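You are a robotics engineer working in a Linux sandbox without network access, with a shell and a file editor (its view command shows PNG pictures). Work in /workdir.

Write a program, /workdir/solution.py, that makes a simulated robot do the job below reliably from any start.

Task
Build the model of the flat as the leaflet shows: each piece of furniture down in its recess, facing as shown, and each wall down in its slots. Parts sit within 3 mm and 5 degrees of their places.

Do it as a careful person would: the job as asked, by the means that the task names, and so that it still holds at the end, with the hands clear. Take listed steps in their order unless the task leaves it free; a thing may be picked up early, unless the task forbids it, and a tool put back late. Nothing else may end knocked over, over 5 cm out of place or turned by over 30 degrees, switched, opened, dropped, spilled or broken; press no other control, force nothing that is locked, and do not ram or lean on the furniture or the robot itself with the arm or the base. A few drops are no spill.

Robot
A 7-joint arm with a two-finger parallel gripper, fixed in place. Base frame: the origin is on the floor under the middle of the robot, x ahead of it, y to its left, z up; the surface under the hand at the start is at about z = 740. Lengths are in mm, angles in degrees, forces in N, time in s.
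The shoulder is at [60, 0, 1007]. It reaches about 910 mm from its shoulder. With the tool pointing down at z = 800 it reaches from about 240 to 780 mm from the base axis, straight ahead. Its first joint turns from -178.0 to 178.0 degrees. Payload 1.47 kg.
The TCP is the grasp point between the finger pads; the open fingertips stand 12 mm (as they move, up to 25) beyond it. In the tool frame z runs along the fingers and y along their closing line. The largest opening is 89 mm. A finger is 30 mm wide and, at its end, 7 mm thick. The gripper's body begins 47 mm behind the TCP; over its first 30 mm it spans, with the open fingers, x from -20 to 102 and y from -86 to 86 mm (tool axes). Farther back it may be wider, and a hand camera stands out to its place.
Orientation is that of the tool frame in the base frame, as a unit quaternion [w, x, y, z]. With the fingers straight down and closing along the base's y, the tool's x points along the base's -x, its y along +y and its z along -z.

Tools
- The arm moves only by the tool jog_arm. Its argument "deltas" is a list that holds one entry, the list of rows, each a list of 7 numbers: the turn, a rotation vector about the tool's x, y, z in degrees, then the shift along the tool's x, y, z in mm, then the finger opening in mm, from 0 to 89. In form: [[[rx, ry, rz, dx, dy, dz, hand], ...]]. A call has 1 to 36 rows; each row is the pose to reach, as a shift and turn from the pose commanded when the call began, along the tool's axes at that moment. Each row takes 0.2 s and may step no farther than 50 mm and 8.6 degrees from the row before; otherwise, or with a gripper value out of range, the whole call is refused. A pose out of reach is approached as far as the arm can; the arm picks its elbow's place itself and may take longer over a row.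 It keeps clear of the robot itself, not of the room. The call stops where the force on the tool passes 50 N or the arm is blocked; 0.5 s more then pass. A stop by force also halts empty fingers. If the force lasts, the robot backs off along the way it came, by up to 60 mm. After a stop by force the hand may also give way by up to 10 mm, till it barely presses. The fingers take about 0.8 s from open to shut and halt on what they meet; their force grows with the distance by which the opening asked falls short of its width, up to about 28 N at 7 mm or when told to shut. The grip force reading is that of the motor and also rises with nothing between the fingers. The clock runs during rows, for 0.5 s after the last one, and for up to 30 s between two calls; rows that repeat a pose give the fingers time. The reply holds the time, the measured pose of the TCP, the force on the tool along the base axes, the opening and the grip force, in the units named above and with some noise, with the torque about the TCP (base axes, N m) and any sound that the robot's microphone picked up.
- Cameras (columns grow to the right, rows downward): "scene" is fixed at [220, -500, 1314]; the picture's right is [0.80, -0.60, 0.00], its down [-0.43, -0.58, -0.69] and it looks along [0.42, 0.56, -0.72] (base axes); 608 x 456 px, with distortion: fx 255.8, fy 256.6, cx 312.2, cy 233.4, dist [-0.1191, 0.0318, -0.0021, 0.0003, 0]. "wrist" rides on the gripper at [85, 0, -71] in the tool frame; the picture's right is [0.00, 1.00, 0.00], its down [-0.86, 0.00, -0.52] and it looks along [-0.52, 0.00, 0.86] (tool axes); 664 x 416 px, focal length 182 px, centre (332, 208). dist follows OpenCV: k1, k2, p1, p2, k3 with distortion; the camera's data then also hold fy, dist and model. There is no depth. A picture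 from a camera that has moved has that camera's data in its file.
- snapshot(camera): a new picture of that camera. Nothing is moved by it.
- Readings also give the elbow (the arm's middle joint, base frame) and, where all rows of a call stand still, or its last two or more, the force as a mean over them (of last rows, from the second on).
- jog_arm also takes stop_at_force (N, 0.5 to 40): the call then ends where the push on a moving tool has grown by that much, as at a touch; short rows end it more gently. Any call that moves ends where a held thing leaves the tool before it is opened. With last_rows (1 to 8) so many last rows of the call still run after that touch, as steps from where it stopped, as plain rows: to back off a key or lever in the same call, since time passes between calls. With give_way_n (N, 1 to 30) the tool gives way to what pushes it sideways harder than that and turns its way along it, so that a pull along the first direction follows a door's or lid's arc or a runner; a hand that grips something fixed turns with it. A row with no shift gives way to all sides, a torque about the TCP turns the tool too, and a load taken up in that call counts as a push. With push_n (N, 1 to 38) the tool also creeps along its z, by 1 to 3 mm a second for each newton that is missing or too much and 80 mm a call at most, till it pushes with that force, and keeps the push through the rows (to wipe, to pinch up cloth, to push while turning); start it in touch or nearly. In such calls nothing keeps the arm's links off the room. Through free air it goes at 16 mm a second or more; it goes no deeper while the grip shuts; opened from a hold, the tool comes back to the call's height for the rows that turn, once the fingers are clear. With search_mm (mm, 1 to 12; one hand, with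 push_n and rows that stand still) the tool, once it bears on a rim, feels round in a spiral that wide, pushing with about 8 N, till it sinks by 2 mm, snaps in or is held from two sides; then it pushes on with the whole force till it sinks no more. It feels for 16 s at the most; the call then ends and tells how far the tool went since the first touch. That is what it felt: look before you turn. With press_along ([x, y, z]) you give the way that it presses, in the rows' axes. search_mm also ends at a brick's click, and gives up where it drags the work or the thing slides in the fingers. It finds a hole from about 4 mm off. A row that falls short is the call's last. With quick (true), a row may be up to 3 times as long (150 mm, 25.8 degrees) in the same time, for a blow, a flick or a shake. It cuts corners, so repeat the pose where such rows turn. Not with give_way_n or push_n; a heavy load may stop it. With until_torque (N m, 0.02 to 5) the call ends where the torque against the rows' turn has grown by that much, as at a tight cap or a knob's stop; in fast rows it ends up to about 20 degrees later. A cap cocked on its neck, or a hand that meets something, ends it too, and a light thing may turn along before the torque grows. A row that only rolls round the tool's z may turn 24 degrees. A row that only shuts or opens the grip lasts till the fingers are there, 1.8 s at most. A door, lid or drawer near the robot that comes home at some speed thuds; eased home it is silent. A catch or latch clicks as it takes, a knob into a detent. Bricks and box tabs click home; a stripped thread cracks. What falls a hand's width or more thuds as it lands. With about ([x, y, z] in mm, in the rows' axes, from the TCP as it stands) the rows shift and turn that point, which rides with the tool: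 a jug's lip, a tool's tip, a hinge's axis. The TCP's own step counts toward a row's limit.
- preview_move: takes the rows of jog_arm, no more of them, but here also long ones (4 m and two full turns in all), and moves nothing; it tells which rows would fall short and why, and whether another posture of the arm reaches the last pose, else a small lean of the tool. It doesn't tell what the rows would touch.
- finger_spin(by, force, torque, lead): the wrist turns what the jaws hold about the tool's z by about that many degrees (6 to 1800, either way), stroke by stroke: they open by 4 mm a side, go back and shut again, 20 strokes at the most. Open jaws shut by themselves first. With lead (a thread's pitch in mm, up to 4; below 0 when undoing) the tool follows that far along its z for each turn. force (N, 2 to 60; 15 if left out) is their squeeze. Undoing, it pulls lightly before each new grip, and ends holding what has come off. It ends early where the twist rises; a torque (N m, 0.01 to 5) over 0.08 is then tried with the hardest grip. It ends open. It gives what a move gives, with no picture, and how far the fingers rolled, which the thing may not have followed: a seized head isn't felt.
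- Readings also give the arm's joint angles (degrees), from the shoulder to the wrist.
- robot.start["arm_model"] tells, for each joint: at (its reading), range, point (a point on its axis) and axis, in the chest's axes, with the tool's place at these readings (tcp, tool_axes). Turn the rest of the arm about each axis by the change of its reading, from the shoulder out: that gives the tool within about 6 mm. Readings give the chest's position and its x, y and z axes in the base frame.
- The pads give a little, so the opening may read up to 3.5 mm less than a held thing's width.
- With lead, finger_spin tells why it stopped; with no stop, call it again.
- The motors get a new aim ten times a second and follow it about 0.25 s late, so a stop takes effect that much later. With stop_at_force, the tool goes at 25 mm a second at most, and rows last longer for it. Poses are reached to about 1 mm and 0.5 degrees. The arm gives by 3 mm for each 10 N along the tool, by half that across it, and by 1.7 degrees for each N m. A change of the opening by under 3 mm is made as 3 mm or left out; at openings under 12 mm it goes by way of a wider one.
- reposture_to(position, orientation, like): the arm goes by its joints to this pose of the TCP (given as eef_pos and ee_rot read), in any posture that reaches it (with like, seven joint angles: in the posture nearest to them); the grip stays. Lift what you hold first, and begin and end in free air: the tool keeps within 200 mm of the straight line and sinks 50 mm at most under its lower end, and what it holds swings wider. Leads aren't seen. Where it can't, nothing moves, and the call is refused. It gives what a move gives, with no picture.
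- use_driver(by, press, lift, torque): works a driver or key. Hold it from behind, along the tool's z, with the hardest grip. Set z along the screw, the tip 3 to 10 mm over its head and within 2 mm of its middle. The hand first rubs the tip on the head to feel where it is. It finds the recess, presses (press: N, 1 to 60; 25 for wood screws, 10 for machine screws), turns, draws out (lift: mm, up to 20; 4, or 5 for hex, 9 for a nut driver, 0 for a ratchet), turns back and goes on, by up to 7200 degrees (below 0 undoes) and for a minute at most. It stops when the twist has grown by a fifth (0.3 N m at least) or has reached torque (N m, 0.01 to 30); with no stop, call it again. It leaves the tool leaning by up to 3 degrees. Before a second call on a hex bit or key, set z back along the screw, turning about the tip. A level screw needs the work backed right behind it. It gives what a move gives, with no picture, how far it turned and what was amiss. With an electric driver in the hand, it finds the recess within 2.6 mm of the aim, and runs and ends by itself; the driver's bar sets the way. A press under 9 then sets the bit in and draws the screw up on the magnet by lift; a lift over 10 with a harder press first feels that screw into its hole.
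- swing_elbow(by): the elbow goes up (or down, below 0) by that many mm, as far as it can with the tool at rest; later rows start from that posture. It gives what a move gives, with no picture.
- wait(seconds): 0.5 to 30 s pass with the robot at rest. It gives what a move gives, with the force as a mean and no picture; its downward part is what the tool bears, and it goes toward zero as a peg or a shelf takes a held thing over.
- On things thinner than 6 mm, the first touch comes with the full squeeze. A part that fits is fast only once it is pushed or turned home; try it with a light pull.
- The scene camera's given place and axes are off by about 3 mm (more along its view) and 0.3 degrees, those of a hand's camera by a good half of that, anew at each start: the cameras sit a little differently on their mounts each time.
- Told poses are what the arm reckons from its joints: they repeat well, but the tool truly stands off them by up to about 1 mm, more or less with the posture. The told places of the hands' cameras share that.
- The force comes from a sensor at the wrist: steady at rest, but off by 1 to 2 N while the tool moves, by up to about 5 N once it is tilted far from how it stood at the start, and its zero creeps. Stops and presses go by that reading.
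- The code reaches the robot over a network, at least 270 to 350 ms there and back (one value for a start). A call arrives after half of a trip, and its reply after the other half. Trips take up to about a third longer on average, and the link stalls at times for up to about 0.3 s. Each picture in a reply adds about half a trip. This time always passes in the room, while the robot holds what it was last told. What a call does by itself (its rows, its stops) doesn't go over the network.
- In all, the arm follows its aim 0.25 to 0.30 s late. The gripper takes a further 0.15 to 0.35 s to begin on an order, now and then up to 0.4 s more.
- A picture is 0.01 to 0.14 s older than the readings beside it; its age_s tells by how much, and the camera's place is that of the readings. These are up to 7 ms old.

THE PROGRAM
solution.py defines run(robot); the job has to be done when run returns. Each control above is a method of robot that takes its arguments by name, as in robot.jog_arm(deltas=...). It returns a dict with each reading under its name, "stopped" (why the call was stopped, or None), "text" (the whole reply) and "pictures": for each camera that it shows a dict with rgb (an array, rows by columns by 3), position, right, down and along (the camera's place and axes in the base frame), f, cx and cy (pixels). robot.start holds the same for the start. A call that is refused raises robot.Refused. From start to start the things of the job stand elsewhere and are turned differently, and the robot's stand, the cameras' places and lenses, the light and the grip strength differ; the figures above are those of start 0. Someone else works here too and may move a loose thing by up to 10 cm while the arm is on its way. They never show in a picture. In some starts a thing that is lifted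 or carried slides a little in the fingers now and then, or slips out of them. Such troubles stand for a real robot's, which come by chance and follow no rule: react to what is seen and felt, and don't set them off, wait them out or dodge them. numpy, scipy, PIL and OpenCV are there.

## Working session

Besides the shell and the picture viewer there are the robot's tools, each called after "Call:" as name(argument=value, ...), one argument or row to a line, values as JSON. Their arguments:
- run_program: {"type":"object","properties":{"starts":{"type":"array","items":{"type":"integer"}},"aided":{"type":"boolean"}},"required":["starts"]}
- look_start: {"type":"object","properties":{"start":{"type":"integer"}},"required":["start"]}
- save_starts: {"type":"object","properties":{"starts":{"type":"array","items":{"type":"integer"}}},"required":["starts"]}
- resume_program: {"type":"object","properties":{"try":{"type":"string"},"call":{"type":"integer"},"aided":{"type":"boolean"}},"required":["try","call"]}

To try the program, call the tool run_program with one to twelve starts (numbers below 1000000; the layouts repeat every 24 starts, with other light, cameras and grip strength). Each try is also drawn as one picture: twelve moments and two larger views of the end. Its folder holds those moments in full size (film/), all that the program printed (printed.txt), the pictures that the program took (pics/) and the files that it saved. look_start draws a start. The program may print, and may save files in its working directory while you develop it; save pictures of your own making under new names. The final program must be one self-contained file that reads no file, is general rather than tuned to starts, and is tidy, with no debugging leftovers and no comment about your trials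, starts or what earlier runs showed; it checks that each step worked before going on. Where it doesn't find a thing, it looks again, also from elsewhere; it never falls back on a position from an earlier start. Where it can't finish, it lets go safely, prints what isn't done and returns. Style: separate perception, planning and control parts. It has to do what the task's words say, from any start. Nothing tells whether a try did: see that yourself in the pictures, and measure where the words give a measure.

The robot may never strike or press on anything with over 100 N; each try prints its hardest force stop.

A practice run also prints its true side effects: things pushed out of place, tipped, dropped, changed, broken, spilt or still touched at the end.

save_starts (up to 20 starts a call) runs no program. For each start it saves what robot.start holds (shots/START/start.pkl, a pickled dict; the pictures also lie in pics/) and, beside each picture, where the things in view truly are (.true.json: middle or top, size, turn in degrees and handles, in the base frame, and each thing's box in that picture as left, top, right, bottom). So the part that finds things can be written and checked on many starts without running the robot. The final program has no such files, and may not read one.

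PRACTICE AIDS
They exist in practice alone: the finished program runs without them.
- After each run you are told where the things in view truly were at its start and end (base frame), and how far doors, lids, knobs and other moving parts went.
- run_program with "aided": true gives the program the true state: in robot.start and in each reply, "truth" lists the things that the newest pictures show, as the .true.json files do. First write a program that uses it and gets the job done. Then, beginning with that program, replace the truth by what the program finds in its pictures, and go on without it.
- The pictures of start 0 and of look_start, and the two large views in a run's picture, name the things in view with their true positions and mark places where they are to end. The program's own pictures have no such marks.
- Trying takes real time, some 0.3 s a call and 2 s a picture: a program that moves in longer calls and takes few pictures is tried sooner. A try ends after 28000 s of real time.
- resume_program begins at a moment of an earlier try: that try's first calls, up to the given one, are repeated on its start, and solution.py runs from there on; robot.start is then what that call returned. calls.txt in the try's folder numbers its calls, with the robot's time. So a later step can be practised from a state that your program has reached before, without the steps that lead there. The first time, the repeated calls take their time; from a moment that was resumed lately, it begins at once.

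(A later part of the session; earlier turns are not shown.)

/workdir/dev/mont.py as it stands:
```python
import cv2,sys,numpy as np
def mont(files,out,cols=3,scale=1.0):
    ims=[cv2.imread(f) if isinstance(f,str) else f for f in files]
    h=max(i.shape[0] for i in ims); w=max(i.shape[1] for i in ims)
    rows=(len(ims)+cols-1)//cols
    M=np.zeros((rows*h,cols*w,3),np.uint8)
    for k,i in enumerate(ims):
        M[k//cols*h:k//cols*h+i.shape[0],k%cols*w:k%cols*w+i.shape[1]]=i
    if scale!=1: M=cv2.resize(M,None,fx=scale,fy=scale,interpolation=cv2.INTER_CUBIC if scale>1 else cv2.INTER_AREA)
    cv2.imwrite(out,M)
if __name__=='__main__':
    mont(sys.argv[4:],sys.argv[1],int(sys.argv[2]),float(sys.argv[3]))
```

```bash
cd /workdir; cat src/b_parts.py src/b_zhand.py
```

```text
class Drum(Shape):
    """An upright cylinder with a top of another colour."""

    def __init__(self, radius, height, side, top, step=3.0):
        super().__init__([(top, -radius, radius, -radius, radius, 0, height)])
        stave = Boxes.spanning((-0.96 * radius, 0.96 * radius, -radius / 4, radius / 4, 0, height))
        self.blocks = sum((stave.at(turn(z=yaw)) for yaw in range(0, 180, 30)), Boxes())
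        angles = spread(0, 2 * np.pi, step / radius)
        ring = np.c_[np.cos(angles), np.sin(angles), 0 * angles]
        self.edge_points = np.r_[radius * ring + height * UP, (radius - 0.4) * ring + 0.5 * UP]
        self.edge_ways = np.cross(UP, np.r_[ring, ring])
        self.edge_light = np.zeros_like(self.edge_ways)
        lid = self.face_points[self.face_normals[:, 2] > 0]
        lid = lid[np.hypot(lid[:, 0], lid[:, 1]) < radius - 1]
        levels = spread(0, height - 2, step)
        self.face_points = np.concatenate([lid] + [radius * ring + z * UP for z in levels])
        self.face_normals = np.concatenate([[UP] * len(lid)] + [ring] * len(levels))
        self.face_colours = np.array([top] * len(lid) + [side] * len(ring) * len(levels))


def cabinet(colour, length, depth, height, worktop=0.0, more=(), paint=()):
    x, y = length / 2, depth / 2
    blocks = [(colour, -x, x, -y, y, 0, height - worktop)]
    if worktop:
        blocks.append(("white", -x, x, -y, y, height - worktop, height))
    return Shape([*blocks, *more], paint)


def wall(length, tabs, door=None, windows=()):
    """A wall from its tabs (x0, x1), its door (x0, x1) and its windows (x0, x1, z0, z1)."""
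    end = length / 2
    spans = [(-end, end, TAB, 100)] if door is None else [
        (-end, door[0], TAB, 100), (*door, 91, 100), (door[1], end, TAB, 100)]
    spans += [(*tab, 0, TAB) for tab in tabs]
    paint = [("pane", x0, x1, -3, 3, z0, z1) for x0, x1, z0, z1 in windows]
    return Shape([("white", x0, x1, -3, 3, z0, z1) for x0, x1, z0, z1 in spans],
                 paint + [("slate", -end, end, -3, 3, 99.5, 100)], step=4.0)


@dataclass(eq=False)
class Part:
    """A part of the kit, and where it belongs on the plate."""
    name: str
    shape: Shape
    place: tuple
    turns: tuple = (0,)
    handles: tuple = ()
    is_wall: bool = False

    @property
    def depth(self):
        """How far it stands in the plate."""
        return TAB if self.is_wall else RECESS_DEPTH

    def seats(self):
        """The poses on the plate in which it faces as shown."""
        x, y, yaw = self.place
        return [shift(x, y, -self.depth) @ turn(z=yaw + more) for more in self.turns]


TAB = 12.0
RECESS_DEPTH = 7.0
PARTS = [
    Part("kitchen counter", cabinet("blue", 120, 24, 41.4, 2, paint=[
        ("black", -45, -19, -9, 9, 41, 41.4), ("black", -40, -20, -12, -11, 13, 32)]), (-85, 103, 0)),
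    Part("kitchen island", cabinet("blue", 80, 32, 41.4, 2, paint=[
        ("grey", 8, 28, -12, 4, 41, 41.4)]), (-105, 40, 180)),
    Part("tv unit", cabinet("white", 70, 16, 24, more=[("black", -21, 21, 1.3, 3.7, 26, 50)]),
         (-137, -75, 90)),
    Part("coffee table", Drum(14, 23, "yellow", "white"), (-65, -70, 0), tuple(range(0, 360, 15))),
    Part("sofa", cabinet("navy", 88, 34, 22, more=[
        ("navy", -43.5, 43.5, 9, 17, 22, 34), ("navy", -43.5, -36.5, -17, 9, 22, 29.5),
        ("navy", 36.5, 43.5, -17, 9, 22, 29.5)]), (10, -69, -90)),
    Part("desk", cabinet("orange", 38, 22, 34.5, more=[("black", -11, 11, 4, 6.5, 35, 50)]),
         (62, 104, 0)),
    Part("washstand", cabinet("green", 34, 20, 39.4, 2, paint=[("grey", -9, 9, -6, 6, 39, 39.4)]),
         (60, -105, 180), handles=((-8.5, 31), (8.5, 31))),
    Part("bathtub", Shape([
        ("white", -33, 33, -15, 15, 0, 14), ("white", -33, 33, -15, -11, 14, 28),
        ("white", -33, 33, 11, 15, 14, 28), ("white", -33, -29, -11, 11, 14, 28),
        ("white", 29, 33, -11, 11, 14, 28)], [("teal", -29.5, 29.5, -11.5, 11.5, 13, 27.5)]),
         (130, -82, 90), (0, 180)),
    Part("bed", cabinet("oak", 46, 80, 20, more=[
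        ("oak", -23, 23, 37, 40, 20, 40), ("grey", -21.5, 21.5, -38.5, 20.5, 20, 27),
        ("white", -21.5, 21.5, 20.5, 35, 20, 26)]), (122, 75, 0)),
    Part("wardrobe", cabinet("brown", 52, 24, 82), (119, -20, 180), handles=((-13, 46.5), (13, 46.5))),
    Part("larder", cabinet("blue", 70, 24, 86), (15, 80, -90),
         handles=((-23.3, 46), (0, 46), (23.3, 46))),
    Part("long inner wall", wall(238, [(-107, -8), (46, 107)], door=(2, 36)), (35, 0, 90), is_wall=True),
    Part("short inner wall", wall(110, [(-53, -43), (1, 47)], door=(-39, -7)), (94, -40, 0), is_wall=True),
    Part("side wall", wall(238, [(-100, 100)], windows=[(-24, 24, 58, 86)]), (153, 0, 90), (0, 180),
         is_wall=True),
    Part("entrance wall", wall(238, [(-107, -36), (24, 107)], door=(-28, 16)), (-153, 0, 90), is_wall=True),
    Part("balcony wall", wall(312, [(-140, -5), (30, 120)], windows=[(-136, 15, 22, 90)]), (0, -123, 0),
         is_wall=True),
    Part("back wall", wall(312, [(-130, 130)], windows=[(-106, -54, 58, 90), (54, 106, 58, 90)]),
         (0, 123, 0), (0, 180), is_wall=True),
]
FURNITURE = [part for part in PARTS if not part.is_wall]
WALLS = [part for part in PARTS if part.is_wall]
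RACK_LIFT = 8.0
RACK = Boxes.spanning((-105, 105, -128, 128, 0, 32))
LEAFLET = Shape([("white", -210, 210, 2, 6, 5, 305)], step=12.0)
LEAFLET_LEAN = turn(x=-30)
LEAFLET_BULK = (Boxes.spanning((-212, 212, -2, 30, -4, 310)).at(LEAFLET_LEAN)
                + Boxes.spanning((-212, 212, 75, 170, 0, 130)))


# ======================================================================================
# The hand's shape
# ======================================================================================

WIDEST = 89.0
CAMERA = shift(85, 0, -70) @ turn(y=-31.13) @ turn(z=90)


def tip_reach(opening):
    """How far the fingertips stand beyond the TCP."""
    return float(np.interp(opening, [0, 6, 16, 24, 34, 46, 55, 70, 89],
                           [24.1, 24.6, 25.1, 25.1, 24.5, 23.2, 21.8, 18.5, 12.2]))


def finger_boxes(opening):
    tip, inner = tip_reach(opening), opening / 2
    spans = []
    for side in (-1, 1):
        for half, near, far, low, high in [(15.5, 0, 7, 0, 40), (8.5, 7, 11.5, 9, 40),
                                           (13, 1, 19, 38, 66), (9, 17, 34, 43, 72),
                                           (9, 32, 50, 52, 92)]:
            spans.append((-half, half, side * (inner + near), side * (inner + far),
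                          tip - high, tip - low))
    return Boxes.spanning(*spans)


PALM = Boxes.spanning((-26, 35, -52, 52, -100, -46.5))
HAND_BODY = PALM + Boxes.spanning((-40, 40, -52, 52, -190, -85), (-62, -30, -22, 22, -128, -83),
                                  (35, 80, -10, 10, -128, -78), (76, 112, -18, 18, -102, -58),
                                  (-55, 55, -55, 55, -300, -190))


def hand_boxes(opening):
    return finger_boxes(opening) + HAND_BODY


def hand_outline(opening):
    """What of the hand stands in the wrist camera's way, with room for the mount's play."""
    return (finger_boxes(opening) + PALM).grown(np.array([2.5, 2.0, 2.5]))
```

```bash
cd /workdir; cat src/c_vision.py
```

```text
# ======================================================================================
# Perception: pictures, and poses from edges
# ======================================================================================

class View:
    """A picture with its camera. A wrist picture also knows the hand that stands in it."""

    def __init__(self, picture):
        self.rgb = np.asarray(picture["rgb"], np.uint8)
        self.light = (self.rgb / np.float32(255)) ** 2.2
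        self.told = shift(*picture["position"])
        axes = np.array([picture["right"], picture["down"], picture["along"]], float).T
        self.told[:3, :3] = Rotation.from_matrix(axes).as_matrix()
        self.pose = self.told
        self.focal = np.array([picture["f"], picture.get("fy", picture["f"])], float)
        self.centre = np.array([picture["cx"], picture["cy"]], float) - 0.5
        self.distortion = np.array(picture.get("dist", np.zeros(5)), float)
        self.tool, self.hand, self.tones = None, Boxes(), None

    def put_on_hand(self, opening, mount):
        self.tool, self.pose = self.told @ inverse(CAMERA), self.told @ mount
        self.hand = hand_outline(opening).at(self.tool)

    @property
    def eye(self):
        return self.pose[:3, 3]

    def project(self, points):
        """The pixels of these points; far outside the picture for those behind the camera."""
        local = (points - self.eye) @ self.pose[:3, :3]
        ahead = local[..., 2] > 0.3 * np.linalg.norm(local, axis=-1)
        flat = local[..., :2] / np.where(ahead, local[..., 2], 1e9)[..., None]
        if self.distortion.any():
            k1, k2, p1, p2, k3 = self.distortion
            x, y = flat[..., 0], flat[..., 1]
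            r2 = x * x + y * y
            gain = 1 + r2 * (k1 + r2 * (k2 + r2 * k3))
            flat = np.stack([x * gain + 2 * p1 * x * y + p2 * (r2 + 2 * x * x),
                             y * gain + 2 * p2 * x * y + p1 * (r2 + 2 * y * y)], -1)
        return np.where(ahead[..., None], flat * self.focal + self.centre, -1e4)

    def frames(self, pixels, margin=2):
        size = np.array(self.rgb.shape[1::-1])
        return ((pixels > margin) & (pixels < size - 1 - margin)).all(-1)

    def sees(self, points, screens):
        """Which points lie in the picture, hidden neither by the screens nor by the hand."""
        seen = self.frames(self.project(points))
        seen[seen] = ~(screens + self.hand).hide(points[seen], self.eye)
        return seen

    def free(self):
        """1 for the pixels that the hand leaves free, else 0."""
        height, width = self.rgb.shape[:2]
        pixels = np.stack(np.meshgrid(spread(0, width, 8), spread(0, height, 8)), -1)
        rays = np.concatenate([(pixels - self.centre) / self.focal, np.ones_like(pixels[..., :1])], -1)
        hidden = self.hand.hide(carry(self.pose, 500 * rays.reshape(-1, 3)), self.eye)
        return cv2.resize(np.float32(~hidden).reshape(rays.shape[:2]), (width, height))


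def read_pixels(image, pixels):
    """The image's values at these pixels, in between them too."""
    pixels = np.asarray(pixels, np.float32)
    if pixels.ndim == 2:
        return read_pixels(image, pixels[:, None])[:, 0]
    return cv2.remap(image, pixels[..., 0], pixels[..., 1], cv2.INTER_LINEAR,
                     borderMode=cv2.BORDER_REPLICATE)


@dataclass
class Fit:
    """A pose that was fitted to edges: how many were in view and what share of them agree."""
    pose: np.ndarray
    count: int = 0
    share: float = 0.0


def find_edges(view, shape, pose, screens, window):
    """Looks across each visible edge of the shape for the edge in the picture.

    Gives the edge points, the pixel normals, the pixels found and their weights.
    """
    points = carry(pose, shape.edge_points)
    seen = view.sees(points, screens + shape.blocks.grown(-0.05).at(pose))
    points, axes = points[seen], pose[:3, :3].T
    pixels = view.project(points)
    along = view.project(points + 0.1 * shape.edge_ways[seen] @ axes) - pixels
    stretch = np.linalg.norm(along, axis=1) / 0.1
    along = unit(along)
    normals = along[:, ::-1] * [1, -1]
    if not len(points):
        return points, normals, pixels, np.zeros(0)
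    offsets = np.arange(-2 * window - 4, 2 * window + 5) / 2
    lines = pixels[:, None] + offsets[:, None] * normals[:, None]
    profile = sum(read_pixels(view.light, lines + k * along[:, None]) for k in (-1, 0, 1)) / 3
    slope = 2 * ndimage.gaussian_filter1d(profile, 1.0, axis=1, order=1, mode="nearest")
    lighter = view.project(points + 0.1 * shape.edge_light[seen] @ axes) - pixels
    sign = np.sign((lighter * normals).sum(1))[:, None]
    strength = np.where(sign == 0, np.sqrt((slope ** 2).mean(2)), sign * slope.mean(2))
    inner = strength[:, 1:-1]
    peaks = (inner >= strength[:, :-2]) & (inner > strength[:, 2:]) & (inner > 0)
    peaks &= np.abs(offsets[1:-1]) <= window
    contrast = np.abs(strength) * 116 / (profile.mean(2) + 0.003) ** 0.55
    appeal = peaks * np.sqrt(contrast[:, 1:-1]) * np.exp(-0.5 * (offsets[1:-1] / window) ** 2)
    best, rows = appeal.argmax(1) + 1, np.arange(len(points))
    before, top, after = (strength[rows, best + k] for k in (-1, 0, 1))
    found = offsets[best] + 0.25 * (before - after) / np.minimum(before - 2 * top + after, -1e-9)
    weights = peaks.any(1) * np.minimum(1, stretch / 0.8) / (1 + 36 / (contrast[rows, best] ** 2 + 1e-3))
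    return shape.edge_points[seen], normals, pixels + found[:, None] * normals, weights


def fit_pose(shape, pose, views, slack, screens=Boxes(), windows=(5, 3, 2, 1.5), anchor=None):
    """Moves the shape until its edges lie on those in the pictures.

    `slack` tells how far it may be expected to turn about and shift along its own axes,
    counted from `anchor`.
    """
    anchor = pose if anchor is None else anchor
    stiffness = 1 / np.maximum(slack, 1e-3) ** 2
    nudges = [twist(step) for step in 0.01 * np.eye(6)]
    for window in windows:
        found = [find_edges(view, shape, pose, screens, window) for view in views]
        weights = np.concatenate([edges[3] for edges in found])
        if len(weights) < 6:
            return Fit(pose)

        def misses(trial):
            return np.concatenate([((view.project(carry(trial, points)) - pixels) * normals).sum(1)
                                   for view, (points, normals, pixels, _) in zip(views, found)])

        for _ in range(3):
            miss = misses(pose)
            slopes = np.array([misses(pose @ nudge) - miss for nudge in nudges]).T / 0.01
            trust = weights / (1 + (miss / (0.3 * window)) ** 2) ** 2
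            normal = slopes.T @ (slopes * trust[:, None]) + np.diag(stiffness)
            pull = slopes.T @ (trust * miss) + stiffness * untwist(inverse(anchor) @ pose)
            pose = pose @ twist(-np.linalg.solve(normal, pull))
    agree = (np.abs(misses(pose)) < 0.8) & (weights > 0.15)
    return Fit(pose, len(weights), float(agree.mean()))


def find_plate(view, height):
    """The plate's rough pose and how well it matches, from its pattern of recesses."""
    cell, half = 5.0, 46
    xs, ys = np.arange(-400, 1100, cell), np.arange(-1000, 1000, cell)
    pixels = view.project(np.stack([*np.meshgrid(xs, ys), np.full((len(ys), len(xs)), height)], -1))
    grey = cv2.GaussianBlur(view.rgb.mean(2).astype(np.float32), (0, 0), 0.8)
    ground = np.where(view.frames(pixels), read_pixels(grey, pixels), np.float32(grey.mean()))
    fine = np.arange(-half * cell, half * cell + 1)
    pattern = cv2.GaussianBlur(PLATE.brightness(*np.meshgrid(fine, fine)), (0, 0), cell / 2)
    x, y = np.meshgrid(fine[::int(cell)], fine[::int(cell)])
    best = (-1.0, None)
    for yaw in range(0, 360, 3):
        local = np.stack([x, y], -1) @ turn(z=yaw)[:2, :2]
        mask = (np.abs(local) < np.divide(PLATE_SIZE[:2], 2)).all(2).astype(np.float32)
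        kernel = read_pixels(pattern, local + half * cell)
        kernel = (kernel - kernel[mask > 0].mean()) * mask
        energy = cv2.filter2D(ground ** 2, -1, mask) - cv2.filter2D(ground, -1, mask) ** 2 / mask.sum()
        match = (cv2.filter2D(ground, -1, kernel / np.linalg.norm(kernel))
                 / np.sqrt(np.maximum(energy, 0) + 25 * mask.sum()))
        row, column = np.unravel_index(match.argmax(), match.shape)
        if match[row, column] > best[0]:
            best = (float(match[row, column]), shift(xs[column], ys[row], height) @ turn(z=yaw))
    return best


def calibrate_mount(views, sightings, height=None):
    """How the wrist camera truly sits on its mount, and the plate's pose.

    Each sighting is the plate's pose in the frame of that view's camera; `height` is that of
    the plate's top where it has been felt.
    """
    first = level(views[0].told @ sightings[0])

    def unpack(numbers):
        return twist(numbers[:6]), first @ shift(*numbers[6:9]) @ turn(z=numbers[9])

    def misses(numbers):
        mount, plate = unpack(numbers)
        rows = [untwist(inverse(plate) @ view.told @ mount @ sighting) / np.repeat([0.06, 0.4], 3)
                for view, sighting in zip(views, sightings)]
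        rows.append(numbers[:6] / np.repeat([0.25, 2.0], 3))
        rows.append([0.0 if height is None else (plate[2, 3] - height) / 0.3])
        return np.concatenate(rows)

    return unpack(least_squares(misses, np.zeros(10), loss="soft_l1").x)
```

```bash
cd /workdir; cat src/d_finding.py src/d_scene.py
```

```text
# ======================================================================================
# Perception: finding things by their colours
# ======================================================================================

# A tone is log(red / green), log(blue / green) and log(brightness), counted from the table's.
PALETTE = {
    "table": ((0.0, 0.0, 0.0), (0.08, 0.08, 0.8)),
    "white": ((0.4, 0.23, 1.6), (0.1, 0.1, 0.45)),
    "grey": ((0.44, 0.38, -0.1), (0.1, 0.12, 0.5)),
    "slate": ((0.42, 0.32, -0.9), (0.15, 0.15, 0.7)),
    "black": ((0.42, 0.28, -2.2), (0.2, 0.2, 0.9)),
    "blue": ((0.05, 0.6, 0.9), (0.13, 0.11, 0.5)),
    "pane": ((-0.2, 0.55, 0.5), (0.17, 0.15, 0.6)),
    "teal": ((-0.45, 0.3, 0.0), (0.3, 0.13, 0.9)),
    "navy": ((-0.2, 1.6, -1.5), (0.3, 0.4, 0.7)),
    "green": ((-1.0, -0.3, -1.2), (0.4, 0.17, 0.7)),
    "yellow": ((0.42, -1.3, -0.5), (0.15, 0.6, 0.7)),
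    "oak": ((0.85, -0.7, 0.0), (0.15, 0.4, 0.8)),
    "brown": ((1.17, -0.53, -1.1), (0.18, 0.28, 0.6)),
    "orange": ((1.9, -1.05, -0.6), (0.25, 0.3, 0.6)),
}
CELL = 3.0


def tones_of(light):
    logs = np.log(light + 0.004)
    return np.stack([logs[..., 0] - logs[..., 1], logs[..., 2] - logs[..., 1], logs.mean(-1)], -1)


def table_tone(view, plate):
    """The table's tone, taken from all round the plate."""
    x, y = np.meshgrid(spread(-230, 230, 6), spread(-200, 200, 6))
    around = (np.abs(x) > PLATE_SIZE[0] / 2 + 10) | (np.abs(y) > PLATE_SIZE[1] / 2 + 10)
    points = carry(plate, np.c_[x[around], y[around], np.full(around.sum(), -PLATE_SIZE[2])])
    points = points[view.sees(points, PLATE.hull.at(plate))]
    return np.median(tones_of(read_pixels(view.light, view.project(points))), axis=0)


def balance(view, reference):
    """Gives the view its tones. Returns the table's tone in it, or the old one without table."""
    tones = tones_of(view.light)
    table = tones[::3, ::3][np.abs(tones[::3, ::3, :2] - reference[:2]).max(2) < 0.12]
    own = np.median(table, axis=0) if len(table) > 600 else reference
    view.tones = tones - own.astype(np.float32)
    return np.r_[reference[:2], own[2]]


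def likeness(tones, colour, shaded=False):
    """How well these tones go with the colour, from 0 to 1. Shade dims by much or little."""
    mean, width = np.array(PALETTE[colour], np.float32)
    if shaded:
        mean[2], width[2] = mean[2] - 1.2, 1.3
    return 1 / (1 + (((tones - mean) / width) ** 2).sum(-1) ** 2 / 50)


def colour_match(shape, pose, views, screens):
    """How well the shape's faces have their colours, and how many pixels tell."""
    points = carry(pose, shape.face_points)
    normals = shape.face_normals @ pose[:3, :3].T
    screens = screens + shape.blocks.grown(-0.05).at(pose)
    total = pixels = 0.0
    for view in views:
        rays = view.eye - points
        area = (rays * normals).sum(1) / np.linalg.norm(rays, axis=1) ** 3 * (3 * view.focal[0]) ** 2
        seen = area > 0
        seen[seen] = view.sees(points[seen], screens)
        if not seen.any():
            continue
        tones, area = read_pixels(view.tones, view.project(points[seen])), area[seen]
        colours, shaded = shape.face_colours[seen], normals[seen, 2] < 0.5
        for colour, side in set(zip(colours, shaded)):
            these = (colours == colour) & (shaded == side)
            total += likeness(tones[these], colour, side) @ area[these]
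        pixels += area.sum()
    return total / max(pixels, 1e-6), pixels


class Ground:
    """What several views show on level planes over a piece of the table."""

    def __init__(self, views, frame, area, screens):
        self.views, self.frame, self.screens, self.planes = views, frame, screens, {}
        self.xs, self.ys = np.arange(*area[:2], CELL), np.arange(*area[2:], CELL)

    def _plane(self, height):
        if height not in self.planes:
            x, y = np.meshgrid(self.xs, self.ys)
            points = carry(self.frame, np.stack([x, y, np.full_like(x, height)], -1))
            coarse = cv2.resize(points, None, fx=0.25, fy=0.25, interpolation=cv2.INTER_AREA)
            self.planes = {height: []}
            for view in self.views:
                rays = view.eye - coarse
                weight = rays[..., 2] ** 2 / np.linalg.norm(rays / 100, axis=2) ** 5 / 1e4
                weight *= view.sees(coarse.reshape(-1, 3), self.screens).reshape(weight.shape)
                weight = cv2.erode(cv2.resize(weight.astype(np.float32), x.shape[::-1]), np.ones((3, 3)))
                self.planes[height].append((read_pixels(view.tones, view.project(points)), weight))
        return self.planes[height]

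    def map(self, colour, height):
        """How much of this colour the views see at each place of a plane."""
        plane = self._plane(height)
        total = sum(likeness(tones, colour) * weight for tones, weight in plane)
        return total / (sum(weight for _, weight in plane) + 1e-3)

    def pose(self, row, column, height, yaw):
        return self.frame @ shift(self.xs[column], self.ys[row], height) @ turn(z=yaw)


def top_layers(shape, rest):
    """The resting shape from above: for each height and colour a mask, at 1 mm a pixel.

    The rim round the chief layer counts against it.
    """
    points = carry(rest, shape.face_points)
    bare = (shape.face_normals @ rest[2, :3] > 0.5)
    bare[bare] = ~shape.blocks.grown(-0.05).at(rest).hide(points[bare], 1e5 * UP)
    points, colours = points[bare], shape.face_colours[bare]
    half = int(CELL * np.ceil((np.hypot(*points[:, :2].T).max() + 10) / CELL))
    layers, heights = {}, np.round(points[:, 2] / 4) * 4
    for height, colour in sorted(set(zip(heights, colours))):
        mask = np.zeros((2 * half + 1,) * 2, np.float32)
        x, y = np.round(points[(heights == height) & (colours == colour), :2] + half).astype(int).T
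        mask[y, x] = 1
        layers[height, colour] = cv2.dilate(mask, np.ones((3, 3)))
    whole = sum(layers.values())
    inner, outer = (cv2.dilate(whole, cv2.getStructuringElement(cv2.MORPH_ELLIPSE, (size, size))) > 0
                    for size in (5, 15))
    chief = max(layers, key=lambda key: layers[key].sum())
    layers = {key: mask / whole.sum() for key, mask in layers.items()}
    layers[chief] -= 0.6 * (outer & ~inner) / np.float32((outer & ~inner).sum())
    return layers, half


def search(shape, rest, ground, floor, count):
    """The likeliest poses of a shape that rests in this way at the floor's height."""
    layers, half = top_layers(shape, rest)
    maps = {key: ground.map(key[1], floor + key[0]) for key in layers}
    size, yaws = int(2 * half / CELL) + 1, spread(0, 360, min(15, 300 / half))
    best = np.full((len(ground.ys), len(ground.xs)), -1.0, np.float32)
    best_yaw = np.zeros_like(best)
    for yaw in yaws:
        warp = cv2.getRotationMatrix2D((half, half), -yaw, 1 / CELL)
        warp[:, 2] += half / CELL - half
        match = sum(cv2.filter2D(maps[key], -1, CELL ** 2 * cv2.warpAffine(
            cv2.blur(mask, (3, 3)), warp, (size, size)), borderType=cv2.BORDER_CONSTANT)
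            for key, mask in layers.items())
        best_yaw[match > best] = yaw
        best = np.maximum(best, match)
    poses = []
    for _ in range(count):
        row, column = np.unravel_index(best.argmax(), best.shape)
        if best[row, column] < 0.12:
            break
        poses.append(ground.pose(row, column, floor, best_yaw[row, column]) @ rest)
        x, y = np.meshgrid(ground.xs - ground.xs[column], ground.ys - ground.ys[row])
        x, y = np.moveaxis(np.stack([x, y], -1) @ (turn(z=best_yaw[row, column]) @ rest)[:2, :3], -1, 0)[:2]
        best[(np.abs(x) < shape.size[0] / 2 + 10) & (np.abs(y) < shape.size[1] / 2 + 10)] = -1
    return poses


@dataclass
class Sighting:
    """Where a part seems to be, how well its edges and colours agree, and how much shows."""
    pose: np.ndarray
    edges: float
    colours: float
    pixels: float

    @property
    def score(self):
        return (self.edges + self.colours) / 2


def examine(shape, pose, views, screens, windows=(4, 3, 2, 1.5)):
    """Fits a resting shape near this pose, and tells how well it goes with the pictures."""
    upright = np.abs(pose[2, :3])
    fit = fit_pose(shape, pose, views, np.r_[0.01 + 5 * upright, 5 - 4.7 * upright], screens, windows)
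    return Sighting(fit.pose, fit.share, *colour_match(shape, fit.pose, views, screens))


def find_leaflet(views, plate):
    """The pose of the leaflet's foot, from where its paper ends and the table begins."""
    x, z = spread(-205, 205, 16), spread(5, 130, 16)
    foot, sides = np.c_[x, 0 * x, 0 * x], np.r_[np.c_[0 * z + 210, 0 * z, z], np.c_[0 * z - 210, 0 * z, z]]
    outward = np.sign(sides) * [7, 0, 0]
    paper = carry(LEAFLET_LEAN, np.r_[foot + 7 * UP, sides - outward])
    table = np.r_[foot - [0, 7, 0], carry(LEAFLET_LEAN, sides + outward)]
    points, signs = np.r_[paper, table], np.repeat([-1, 1], len(paper))
    places = np.array(list(itertools.product(np.arange(-300, 301, 8), np.arange(150, 400, 6), [-PLATE_SIZE[2]])))
    greens = [likeness(view.tones, "table") * view.free() for view in views]
    best = (-np.inf, None)
    for yaw in np.arange(-30, 31, 2):
        trial = carry(plate, places[:, None] + carry(turn(z=yaw), points))
        match = sum(read_pixels(np.pad(green, 1), view.project(trial) + 1) @ signs
                    for view, green in zip(views, greens))
        if match.max() > best[0]:
            best = (match.max(), plate @ shift(*places[match.argmax()]) @ turn(z=yaw))
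    return best[1]


# ======================================================================================
# Perception: what is known of the table
# ======================================================================================

TABLE_AREA = (-630, 630, -215, 485)
TABLE_TOP = -PLATE_SIZE[2]
ROOM = Boxes.spanning((*TABLE_AREA, TABLE_TOP - 40, TABLE_TOP), (-900, 900, 490, 600, -100, 900),
                      (690, 800, -900, 600, -100, 900))


@dataclass
class Scene:
    """The poses of the plate, the leaflet, the rack and the loose parts, and the parts' seats."""
    plate: np.ndarray
    leaflet: np.ndarray = None
    rack: np.ndarray = None
    loose: dict = field(default_factory=dict)
    seated: dict = field(default_factory=dict)

    def poses(self):
        return {**self.loose, **{part: self.plate @ seat for part, seat in self.seated.items()}}

    def parts(self, *without):
        return sum((part.shape.blocks.at(pose) for part, pose in self.poses().items()
                    if part not in without), Boxes())

    def stands(self):
        return sum((boxes.at(pose) for boxes, pose in [(LEAFLET_BULK, self.leaflet), (RACK, self.rack)]
                    if pose is not None), Boxes())

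    def screens(self, *without):
        """What may hide a thing from a camera."""
        return self.parts(*without) + self.stands() + PLATE.hull.grown(-0.05).at(self.plate)

    def obstacles(self, *without):
        return self.screens(*without) + ROOM.at(self.plate)
```

```bash
cd /workdir; cat src/e_planning.py src/f_control.py
```

```text
# ======================================================================================
# Planning: reach and routes
# ======================================================================================

SHOULDER = np.array([60.0, 0.0, 1007.0])
UPPER_ARM, FOREARM, HAND = np.array([52.5, 0, 293]), np.array([-77.5, 0, 342.5]), np.array([-76, 0, 247])


def wrap(angle):
    return (angle + 180) % 360 - 180


def tool_pose(position, bearing, tilt=0.0):
    """The hand pointing down with its camera toward `bearing`, then tilted so that the
    fingers point that way too."""
    return shift(*position) @ turn(z=bearing) @ turn(x=180) @ turn(y=tilt)


def tool_at(joints):
    a, b, c, d, e, f, g = joints
    return (shift(*SHOULDER) @ turn(z=a) @ turn(y=b) @ turn(z=c) @ shift(*UPPER_ARM) @ turn(y=d)
            @ shift(*FOREARM) @ turn(z=e) @ turn(y=f) @ shift(*HAND) @ turn(z=g + 180))


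def posture(tool, spare=6.0):
    """The joint angles for this pose with the elbow up, or None where it is out of reach."""
    upper, fore = np.linalg.norm(UPPER_ARM), np.linalg.norm(FOREARM)
    along = tool[:3, 2]
    flange = tool[:3, 3] - HAND[2] * along - SHOULDER
    forward = flange
    for _ in range(4):
        wrist = flange + HAND[0] * unit(forward - (forward @ along) * along)
        span, azimuth = np.linalg.norm(wrist), np.arctan2(wrist[1], wrist[0])
        at_shoulder, at_elbow = np.arccos(np.clip(
            [(upper ** 2 + span ** 2 - fore ** 2) / (2 * upper * span),
             (upper ** 2 + fore ** 2 - span ** 2) / (2 * upper * fore)], -1, 1))
        shoulder = np.arccos(wrist[2] / span) - at_shoulder - np.arcsin(UPPER_ARM[0] / upper)
        elbow = np.pi - at_elbow + np.arcsin(UPPER_ARM[0] / upper) - np.arcsin(FOREARM[0] / fore)
        forward = np.r_[np.sin(shoulder + elbow) * np.array([np.cos(azimuth), np.sin(azimuth)]),
                        np.cos(shoulder + elbow)]
    azimuth, shoulder, elbow = np.degrees([azimuth, shoulder, elbow])
    hand = (turn(y=-shoulder - elbow) @ turn(z=-azimuth) @ tool)[:3, :3]
    swivel, bend, roll = np.degrees([np.arctan2(hand[1, 2], hand[0, 2]), np.arccos(np.clip(hand[2, 2], -1, 1)),
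                                     np.arctan2(hand[2, 1], -hand[2, 0])])
    if span > upper + fore - spare or np.hypot(*wrist[:2]) < 90 or elbow > 172 or bend < 12 or abs(swivel) > 110:
        return None
    return np.array([azimuth, shoulder, 0.0, elbow, swivel, bend, wrap(roll + 180)])


def strain(joints):
    """A cost for postures near the arm's limits."""
    return max(0, abs(joints[6]) - 155) / 8 + max(0, 50 - joints[3]) / 15 + max(0, 25 - joints[5]) / 10


def line(start, goal, step=45.0, swing=8.0):
    """Poses from start to goal, straight and evenly spaced."""
    distance, angle = apart(start, goal)
    count = max(1, int(np.ceil(max(distance / step, angle / swing))))
    return [between(start, goal, (k + 1) / count) for k in range(count)]


def raised(pose, by):
    return shift(z=by) @ pose


def keeps_clear(poses, body, obstacles, margin):
    """Whether the body keeps the margin all the way, or near the ends what those allow."""
    first, last = (body.at(pose).gap(obstacles, margin) - 0.5 for pose in (poses[0], poses[-1]))
    for pose in poses[1:-1]:
        need = min(margin, *(gap + 0.2 * sum(apart(pose, end)) * (margin > 10)
                             for gap, end in [(first, poses[0]), (last, poses[-1])]))
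        if body.at(pose).gap(obstacles, margin + 1) < need:
            return False
    return True


def slide_is_clear(start, goal, body, obstacles):
    poses = [start] + line(start, goal, 12, 4)
    return (keeps_clear(poses, body, obstacles, 6)
            and all(posture(pose, 2) is not None for pose in poses[3::3]))


def swing_is_clear(first, last, body, obstacles):
    """The same for a move by the joints, from one posture to another."""
    count = int(np.abs(last - first) @ [3, 3, 1, 2, 1, 1, 1] / 10) + 3
    return keeps_clear([tool_at(joints) for joints in np.linspace(first, last, count)], body, obstacles, 22)


def perch(pose, height):
    """The pose lifted to a height, and drawn toward the arm as far as reach asks."""
    pose = raised(pose, max(0, height - pose[2, 3]))
    inward = unit((SHOULDER - pose[:3, 3]) * [1, 1, 0])
    for distance in range(0, 200, 20):
        drawn = shift(*(distance * inward)) @ pose
        if posture(drawn) is not None:
            return drawn
    return None


def route(start, joints, goal, body, obstacles):
    """Legs from start to goal, each (straight, pose); the others go by the joints."""
    distance, angle = apart(start, goal)
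    if distance < 130 and angle < 25 and slide_is_clear(start, goal, body, obstacles):
        return [(True, goal)]
    low = min(start[2, 3], goal[2, 3])
    for via_hub, height in itertools.product((False, True), low + np.array([0, 40, 80, 120, 160, 210, 270])):
        first, last = perch(start, height), perch(goal, height)
        if first is None or last is None:
            continue
        moved = [apart(a, b)[0] > 1 for a, b in [(start, first), (last, goal)]]
        stops = [posture(first) if moved[0] else joints, posture(last)]
        if via_hub:
            azimuth, roll = np.mean(stops, axis=0)[[0, 6]]
            stops.insert(1, np.array([azimuth, -22, 0, 125, 0, 77, roll]))
        if (all(swing_is_clear(a, b, body, obstacles) for a, b in zip(stops, stops[1:]))
                and slide_is_clear(start, first, body, obstacles) and slide_is_clear(last, goal, body, obstacles)):
            return ([(True, first)] * moved[0] + [(False, tool_at(stops[1]))] * via_hub + [(False, last)]
                    + [(True, goal)] * moved[1])
    return None


# ======================================================================================
# Planning: places to look from
# ======================================================================================

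def lookouts(point, distance, scene, wish, joints, *without):
    """Hand poses from which the point is seen, the best first.

    `wish` gives a cost for the direction from the point to the camera.
    """
    options = []
    for bearing, tilt, off, farther in itertools.product(
            range(0, 360, 15), range(-20, 51, 10), (19, 5), (1, 1.25, 1.6)):
        ahead = CAMERA[:3, 3] + distance * farther * turn(y=-off)[:3, 2]
        tool = tool_pose(point, bearing, tilt) @ shift(*-ahead)
        toward = unit(carry(tool, CAMERA[:3, 3]) - point)
        options.append((wish(toward) + 3 * (farther - 1) + abs(tilt) / 60 + (off < 19) / 4, tool))
    ranked = []
    for cost, tool in sorted(options, key=lambda option: option[0]):
        if len(ranked) > 150:
            break
        angles = posture(tool, 10)
        if angles is not None:
            ranked.append((cost + strain(angles) + abs(angles[6] - joints[6]) / 400, tool))
    obstacles, screens, hand = scene.obstacles(), scene.screens(*without), hand_boxes(WIDEST)
    for _, tool in sorted(ranked, key=lambda option: option[0]):
        if (hand.at(tool).gap(obstacles, 30) > 22
                and not screens.hide(point[None], carry(tool, CAMERA[:3, 3]))[0]):
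            yield tool


def from_above(toward):
    return 4 * (1 - toward[2])


def from_side(direction, slant):
    """The wish to look from this level direction, slanting by this much from the vertical."""
    best = np.sin(np.radians(slant)) * unit(direction) + np.cos(np.radians(slant)) * UP
    return lambda toward: 4 * np.linalg.norm(toward - best)


# ======================================================================================
# Planning: grasps and goals
# ======================================================================================

@dataclass
class Move:
    """How to take a part and where to put it."""
    part: Part
    grip: np.ndarray
    width: float
    opening: float
    goal: np.ndarray
    cost: float


def upright_frame(shape, pose):
    """A level frame under the part, along its own axes, and its size in that frame."""
    axes = pose[:3, :3]
    level_axis = axes[:, np.argsort(np.abs(axes[2]) > 0.7, kind="stable")[0]]
    frame = turn(z=np.degrees(np.arctan2(level_axis[1], level_axis[0])))
    corners = carry(inverse(frame) @ pose, shape.hull.corners())
    low, high = corners.min(0), corners.max(0)
    return frame @ shift(*(low + high)[:2] / 2, low[2]), high - low


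PAD = np.array(list(itertools.product(spread(-15, 15, 3), [0], spread(-33, 0, 3))))


def pad_contact(shape, grip, width):
    """The area on which both pads bear, and its middle in the part's frame."""
    pads = [carry(grip, PAD + [0, side * (width / 2 - 0.6), tip_reach(width)]) for side in (-1, 1)]
    both = (shape.colour_at(pads[0]) != "") & (shape.colour_at(pads[1]) != "")
    return 9.0 * both.sum(), np.mean(pads, axis=0)[both].mean(0) if both.any() else np.zeros(3)


def grips(part, pose, tilts, sunk):
    """The ways to take a part, as (cost, the tool's pose in the part's frame, width).

    The fingertips stay `sunk` above its underside.
    """
    frame, size = upright_frame(part.shape, pose)
    centre = (part.shape.low + part.shape.high) / 2
    found = []
    for bearing, tilt in itertools.product(range(0, 360, 30 if len(part.turns) > 2 else 90), tilts):
        length, width = size[:2] if bearing % 180 == 0 else size[1::-1]
        if width > 82:
            continue
        lowest = sunk + 3 + 15 * abs(np.sin(np.radians(tilt)))
        heights = {max(lowest, min(size[2], 200) - depth) for depth in ((30, 20) if part.is_wall else (45, 32, 18))}
        reach = max(0, length / 2 - (30 if part.is_wall else 12))
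        offsets = [0] + [side * offset for offset in (12, 24, 40, 60, 80, 100) for side in (-1, 1) if offset <= reach]
        for height, offset in itertools.product(heights, offsets):
            tip = tool_pose((offset, 0, height), 0, tilt) @ shift(z=-tip_reach(width))
            grip = inverse(pose) @ frame @ turn(z=bearing) @ tip
            area, middle = pad_contact(part.shape, grip, width)
            if area < 170 or hand_boxes(width + 3).at(grip).gap(part.shape.blocks, 2) < 0.5:
                continue
            end = carry(inverse(grip @ CAMERA) @ inverse(pose) @ frame @ turn(z=bearing), [length / 2, 0, size[2]])
            cost = (abs(tilt) / 12 + 250 / area + np.linalg.norm((middle - centre)[:2]) / (50 if part.is_wall else 15)
                    + 2.5 * (width > length) + 3 * (end[1] / end[2] < -1.05))
            found.append((cost, grip, width))
    return sorted(found, key=lambda option: option[0])


def hover_height(part, pose, tool, opening):
    """How far to raise the tool for its fingers to pass over the part."""
    top = carry(pose, part.shape.hull.corners())[:, 2].max()
    return top + 10 - finger_boxes(opening).at(tool).corners()[:, 2].min()


def approach_cost(tool, rise, openings, obstacles, least):
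    """The cost of coming straight down to this pose, and the best of the openings for it."""
    angles = posture(tool)
    if angles is None or posture(raised(tool, rise)) is None:
        return np.inf, None
    best = (np.inf, None)
    for rank, opening in enumerate(openings):
        hand = hand_boxes(opening)
        gap = min(hand.at(raised(tool, up)).gap(obstacles, 8) for up in np.arange(0, rise + 10, 20))
        if gap >= least:
            best = min(best, (strain(angles) + 0.3 * rank + (8 - gap) / 4, opening))
        if gap >= 8:
            break
    return best


def plan_move(part, scene, goals, tilts, sunk=0.0, without=()):
    """The cheapest way to take a loose part to one of the goals, each (cost, pose)."""
    pose, best = scene.poses()[part], None
    things = scene.parts(part, *without) + scene.stands().grown(4)
    floors = (ROOM + PLATE.hull).at(scene.plate)
    for cost, grip, width in grips(part, pose, tilts, sunk):
        limit = np.inf if best is None else best.cost
        if cost >= limit:
            break
        tool, closed = pose @ grip, hand_boxes(width)
        if closed.at(tool).gap(floors, 3) < 2:
            continue
        openings = sorted({min(WIDEST, width + more) for more in (18, 12, 8)}, reverse=True)
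        rise = 115 if part.is_wall else hover_height(part, pose, tool, width)
        more, opening = approach_cost(tool, rise, openings, things + floors.grown([0, 0, -6]), 2)
        for goal_cost, goal in goals:
            if cost + more + goal_cost >= limit:
                break
            if (goal @ grip)[2, 2] > -0.45 or closed.at(goal @ grip).gap(floors, 3) < 2:
                continue
            last, _ = approach_cost(goal @ grip, 115 if part.is_wall else 45, [min(WIDEST, width + 7)], things, 1.5)
            if cost + more + goal_cost + last < limit:
                limit = cost + more + goal_cost + last
                best = Move(part, grip, width, opening, goal, limit)
    return best


def plan_install(part, scene, without=()):
    goals = [(0.0, scene.plate @ seat) for seat in part.seats()]
    return plan_move(part, scene, goals, (0, 10, -10, 20, -20), part.depth, without)


def free_spots(part, scene, count=5):
    """Places on the table with room round them, within easy reach and near the part."""
    pose, radius = scene.poses()[part], np.linalg.norm(part.shape.size) / 2
    things, probe, spots = scene.screens(part), Boxes.spanning((-1, 1, -1, 1, 0, 150)), []
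    x0, x1, y0, y1 = np.add(TABLE_AREA, np.multiply([1, -1, 1, -1], radius + 30))
    for x, y in itertools.product(spread(x0, x1, 35), spread(y0, y1, 35)):
        spot = scene.plate @ shift(x, y, TABLE_TOP)
        reach = np.hypot(*(spot[:3, 3] - SHOULDER)[:2])
        room = probe.at(spot).gap(things, 200) - radius if 300 < reach < 650 else 0
        if room > 12:
            spots.append((max(0, 55 - room) / 12 + apart(spot, pose)[0] / 200 + max(0, reach - 560) / 40, spot))
    chosen = []
    for cost, spot in sorted(spots, key=lambda option: option[0]):
        if len(chosen) < count and all(apart(spot, other)[0] > 60 for _, other in chosen):
            chosen.append((cost, spot))
    return chosen


def plan_set_aside(part, scene, without=()):
    goals = [(cost, spot @ turn(z=yaw)) for cost, spot in free_spots(part, scene) for yaw in range(0, 360, 30)]
    return plan_move(part, scene, goals, (0, 15, -15, 30, -30, 40, 50, 60), 0.0, without)


# ======================================================================================
# Control
# ======================================================================================

class Arm:
    """The arm's controls, in terms of poses in the base frame."""

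    def __init__(self, robot):
        self.robot = robot
        self.mount, self.offsets = np.eye(4), []
        self._note(robot.start)
        self.aim, self.ask = self.pose, self.opening

    def _note(self, reply):
        w, x, y, z = reply["ee_rot"]
        self.pose = shift(*reply["eef_pos"])
        self.pose[:3, :3] = Rotation.from_quat([x, y, z, w]).as_matrix()
        self.opening, self.force = reply["opening"], np.array(reply["force"], float)
        self.torque = np.array(reply["torque"], float)
        self.joints = np.array(reply["joint angles"], float)
        self.stopped, self.text = reply["stopped"], reply["text"]

    @property
    def roll(self):
        """The hand's roll, counted on past half a turn where the wrist has come that way."""
        roll = polar(self.pose)[3]
        return min((roll - 360, roll, roll + 360), key=lambda r: abs(r + self.joints[6]))

    def follow(self, poses, hold=0, **guards):
        """Runs through closely spaced poses. Tells whether it got to the last one."""
        poses = list(poses) + [poses[-1]] * hold
        while poses:
            steps = [untwist(inverse(self.aim) @ pose) for pose in poses[:36]]
            count = next((k for k, step in enumerate(steps) if np.linalg.norm(step[:3]) > 150), len(steps))
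            rows = [[*map(float, step), float(self.ask)] for step in steps[:count]]
            self._note(self.robot.jog_arm(deltas=[rows], **guards))
            if self.stopped:
                self.aim = self.pose
                return False
            self.aim, poses = poses[count - 1], poses[count:]
        return True

    def look(self, camera="wrist"):
        picture = self.robot.snapshot(camera=camera)["pictures"][camera]
        if camera == "scene":
            return View(picture)
        return self._wrist_view(picture)

    def _wrist_view(self, picture):
        """The camera's told place is tied to the hand's, so that both tell of the same room."""
        self.offsets.append(np.array(picture["position"]) - carry(self.pose, CAMERA[:3, 3]))
        view = View(dict(picture, position=picture["position"] - np.median(self.offsets, axis=0)))
        view.put_on_hand(self.opening, self.mount)
        return view

    def reposture(self, goal):
        """Goes to the pose by the joints, elbow up."""
        x, y, z, w = map(float, Rotation.from_matrix(goal[:3, :3]).as_quat())
        try:
            self._note(self.robot.reposture_to(
                position=[float(v) for v in goal[:3, 3]], orientation=[w, x, y, z],
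                like=easy_posture(goal)))
        except self.robot.Refused:
            return False
        self.aim = self.pose if self.stopped else goal
        return not self.stopped
```

```bash
cd /workdir; cat dev/util.py; echo ------; cat dev/t8.py; echo ------; cat dev/t11.py; echo -----; cat dev/x_survey.py; ls; ls runs; ls shots | head -30
```

```text
import sys; sys.path.insert(0,'/workdir/dev')
from lib import *
import cam, json, glob, pickle, time
from mont import mont
np.set_printoptions(precision=2,suppress=True,linewidth=220)
def wview(p,opening=89,off=0,mount=np.eye(4)):
    v=View(dict(p,position=p['position']-off)); v.put_on_hand(opening,mount); return v
def draw(view,items,screens=Boxes(),scale=2):
    im=cv2.resize(view.rgb[:,:,::-1].copy(),None,fx=scale,fy=scale,interpolation=cv2.INTER_CUBIC)
    for sh,po in items:
        P=carry(po,sh.edge_points); P=P[view.sees(P,screens+sh.blocks.grown(-.05).at(po))]
        for u in (view.project(P)+.5)*scale-.5: cv2.circle(im,(int(round(u[0]*16)),int(round(u[1]*16))),12,(0,0,255),-1,cv2.LINE_AA,4)
    return im
def face(view,pose,o,ex,ey,xr,yr,res,grid=True):
    xs=np.arange(xr[0],xr[1],res); ys=np.arange(yr[1],yr[0],-res)
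    X=carry(pose,np.array(o)+xs[None,:,None]*np.array(ex)+ys[:,None,None]*np.array(ey))
    uv=view.project(X).astype('f4'); im=cv2.remap(view.rgb[:,:,::-1].copy(),uv[...,0],uv[...,1],cv2.INTER_CUBIC)
    if grid:
        for x in range(int(np.ceil(xr[0]/10))*10,int(xr[1])+1,10):
            for y in range(int(np.ceil(yr[0]/10))*10,int(yr[1])+1,10):
                cv2.drawMarker(im,(int(round((x-xr[0])/res)),int(round((yr[1]-y)/res))),(0,0,255) if x or y else (255,0,255),0,5)
    return im
def truth0(s):
    T={}
    for c in ['scene','wrist']:
        for t in json.load(open(f'/workdir/shots/{s%24}/pics/000_{c}.true.json'))['things']: T[t['name'][6:]]=shift(*t['centre'][:2],t['foot_top_z'][0])@turn(z=t['yaw'])
    return T
import re,os
def load_survey(run):
    f=f'/workdir/runs/{run}/survey.pkl'
    if os.path.exists(f): return pickle.load(open(f,'rb'))
    txt=open(f'/workdir/runs/{run}/printed.txt').read().strip().split('\n')
    off=np.array(json.loads(txt[-1]))
    V=[wview(p,89,off) for p in cam.wrists(run)]
    sc=View(cam.load(f'/workdir/runs/{run}/pics/000_scene.png'))
    _,P0=find_plate(sc,766)
    P0=fit_pose(PLATE,P0,V[3:6],[.01,.01,3,8,8,.01],windows=(8,6,4,2)).pose
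    vs=[];ss=[]
    for v in V:
        ft=fit_pose(PLATE,P0,[v],[1,1,1,5,5,5],windows=(5,3,2,1.5))
        if ft.count>300 and ft.share>.8: vs.append(v);ss.append(inverse(v.pose)@ft.pose)
    M,P=calibrate_mount(vs,ss,766)
    res=np.array([untwist(inverse(P)@v.told@M@s) for v,s in zip(vs,ss)])
    M2,P2=calibrate_mount(vs,ss,None)
    print(run,len(vs),untwist(M),untwist(P)[2:5],'rms',res.std(0),'free z',round(P2[2,3],2))
    for v in V: v.pose=v.told@M
    pickle.dump((V,sc,P),open(f,'wb')); return V,sc,P
RUNS=sorted(os.path.basename(d) for d in glob.glob('/workdir/runs/013_*'))
def layout(run): return int(run.split('start')[1])%24
------
from util import *
ims=[]
for run in RUNS:
    V,sc,P=load_survey(run); T=truth0(layout(run)); t0=time.time()
    P=level(P,766.5)
    ref=table_tone(V[3],P)
    for v in V: ref=balance(v,ref)
    L=find_leaflet(V[3:6],P); t1=time.time()
    f=fit_pose(LEAFLET,L@LEAFLET_LEAN,V[3:8],[.01,2,2,10,10,3],windows=(6,4,2))
    print(run,untwist(inverse(P)@L)[2:],untwist(inverse(L@LEAFLET_LEAN)@f.pose),round(f.share,2),round(t1-t0,1))
    ims.append(draw(V[5],[(LEAFLET,L@LEAFLET_LEAN)],scale=1)); ims.append(draw(V[7],[(LEAFLET,L@LEAFLET_LEAN)],scale=1))
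    scr=LEAFLET_BULK.at(L)+PLATE.hull.at(P)
    G=Ground(V[3:],P,(-250,640,-230,480),scr)
    out=[]
    for p in FURNITURE:
        t0=time.time(); c=search(p.shape,np.eye(4),G,-26.5,3); t1=time.time()
        S=[examine(p.shape,q,V[3:],scr) for q in c]
        good=[np.linalg.norm((s.pose-T[p.name])[:2,3])<4 for s in S]
        k=good.index(True) if any(good) else None
        bad=max([s.score for s,g in zip(S,good) if not g],default=0)
        out.append(f"{p.name[-7:]}:"+(f"{k} {S[k].edges:.2f}/{S[k].colours:.2f} {wrap(heading(S[k].pose)-heading(T[p.name])):.0f}" if k is not None else 'MISS')+f" b{bad:.2f}")
    print('   ',' | '.join(out),round(t1-t0,1),round(time.time()-t1,1))
mont(ims[:6],'dev/m1.png',2)
------
from util import *
PL=json.load(open('dev/plates.json'))
def scene_of(s):
    x,y,yaw=PL[str(s)]; sc=Scene(shift(x+1,y+1,766.5)@turn(z=yaw)); T=truth0(s)
    T['balcony wall']=between(T['entrance wall'],T['back wall'],.5)
    sc.loose={p:T[p.name] for p in PARTS}; sc.leaflet=sc.plate@shift(-40,265,-26.5)
    return sc
if __name__=='__main__':
  for s in map(int,sys.argv[1:]):
    sc=scene_of(s); out=[]; t0=time.time()
    for p in PARTS:
        m=plan_install(p,sc); tag=''
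        if m is None:
            m=plan_set_aside(p,sc)
            if m is None: out.append(p.name+':NONE'); del sc.loose[p]; continue
            tool=sc.loose[p]@m.grip; tag=f'aside(t{np.degrees(np.arccos(-tool[2,2])):.0f} c{m.cost:.1f})'
            sc.loose[p]=m.goal; m=plan_install(p,sc)
            if m is None: out.append(p.name+tag+':NONE2'); del sc.loose[p]; continue
        tool=sc.loose[p]@m.grip; tilt=np.degrees(np.arccos(np.clip(-tool[2,2],-1,1)))
        if tag or m.cost>3.5 or tilt>1 or s==0: out.append(f"{p.name[-12:]} {tag} c{m.cost:.1f} t{tilt:.0f} w{m.width:.0f}/{m.opening:.0f} @{m.grip[0,3]:.0f},{m.grip[1,3]:.0f},{m.grip[2,3]:.0f}")
        del sc.loose[p]; sc.seated[p]=inverse(sc.plate)@m.goal
    print(s,round(time.time()-t0),' | '.join(out),flush=True)
-----


def run(robot):
    np.set_printoptions(precision=2, suppress=True, linewidth=200)
    arm = Arm(robot)
    match, plate = find_plate(View(robot.start["pictures"]["scene"]), 766)
    home = polar(arm.pose); home[3] = np.clip(home[3], -150, 150); home[1] = min(home[1], 420); home[2] = max(home[2], 1050); home[4:] = 0
    print(arm.reposture(from_polar(home)), round(match, 2))
    for x, y, dist, want, tilt0 in [(-320, 30, 330, -70, 15), (-320, 30, 330, 70, 0), (0, 0, 290, 120, 10), (0, 0, 250, 0, 25), (0, 0, 290, -120, 10), (120, 220, 300, -60, 25), (300, 130, 300, -30, 20),
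                             (480, 130, 300, 0, 20), (480, -100, 300, 0, 20), (290, -100, 300, 30, 20)]:
        point = carry(plate, [x, y, 0])
        def cost(t):
            p = polar(t); q = carry(inverse(plate), t[:3, 3])
            return abs(p[3] - want) / 30 + abs(p[4] - tilt0) / 10 + 100 * (reach_margin(t) < 10) + 100 * (q[1] > 190 and q[0] < 280) + 100 * (q[2] < 130)
        goal = min(lookouts(point, [dist], [0, 10, 20, 30, 40, 50, 60, 70]), key=cost)
        ok = arm.reposture(goal); arm.follow([goal])
        v = arm.look()
        if not ok: print(x, y, arm.stopped)
    print(np.median(arm.offsets, axis=0).round(2).tolist())
build.sh
dev
pics
runs
shots
solution.py
src
start0
002_start1
004_start0
005_start0
006_start0
007_start0
008_start0
009_start0
010_start0
010_start1
010_start9
011_start9
012_start9
013_start25
013_start26
013_start31
013_start35
013_start41
013_start44
013_start45
013_start46
014_start0
0
1
10
11
12
13
14
15
16
17
18
19
2
20
21
22
23
3
4
5
6
7
8
9
```

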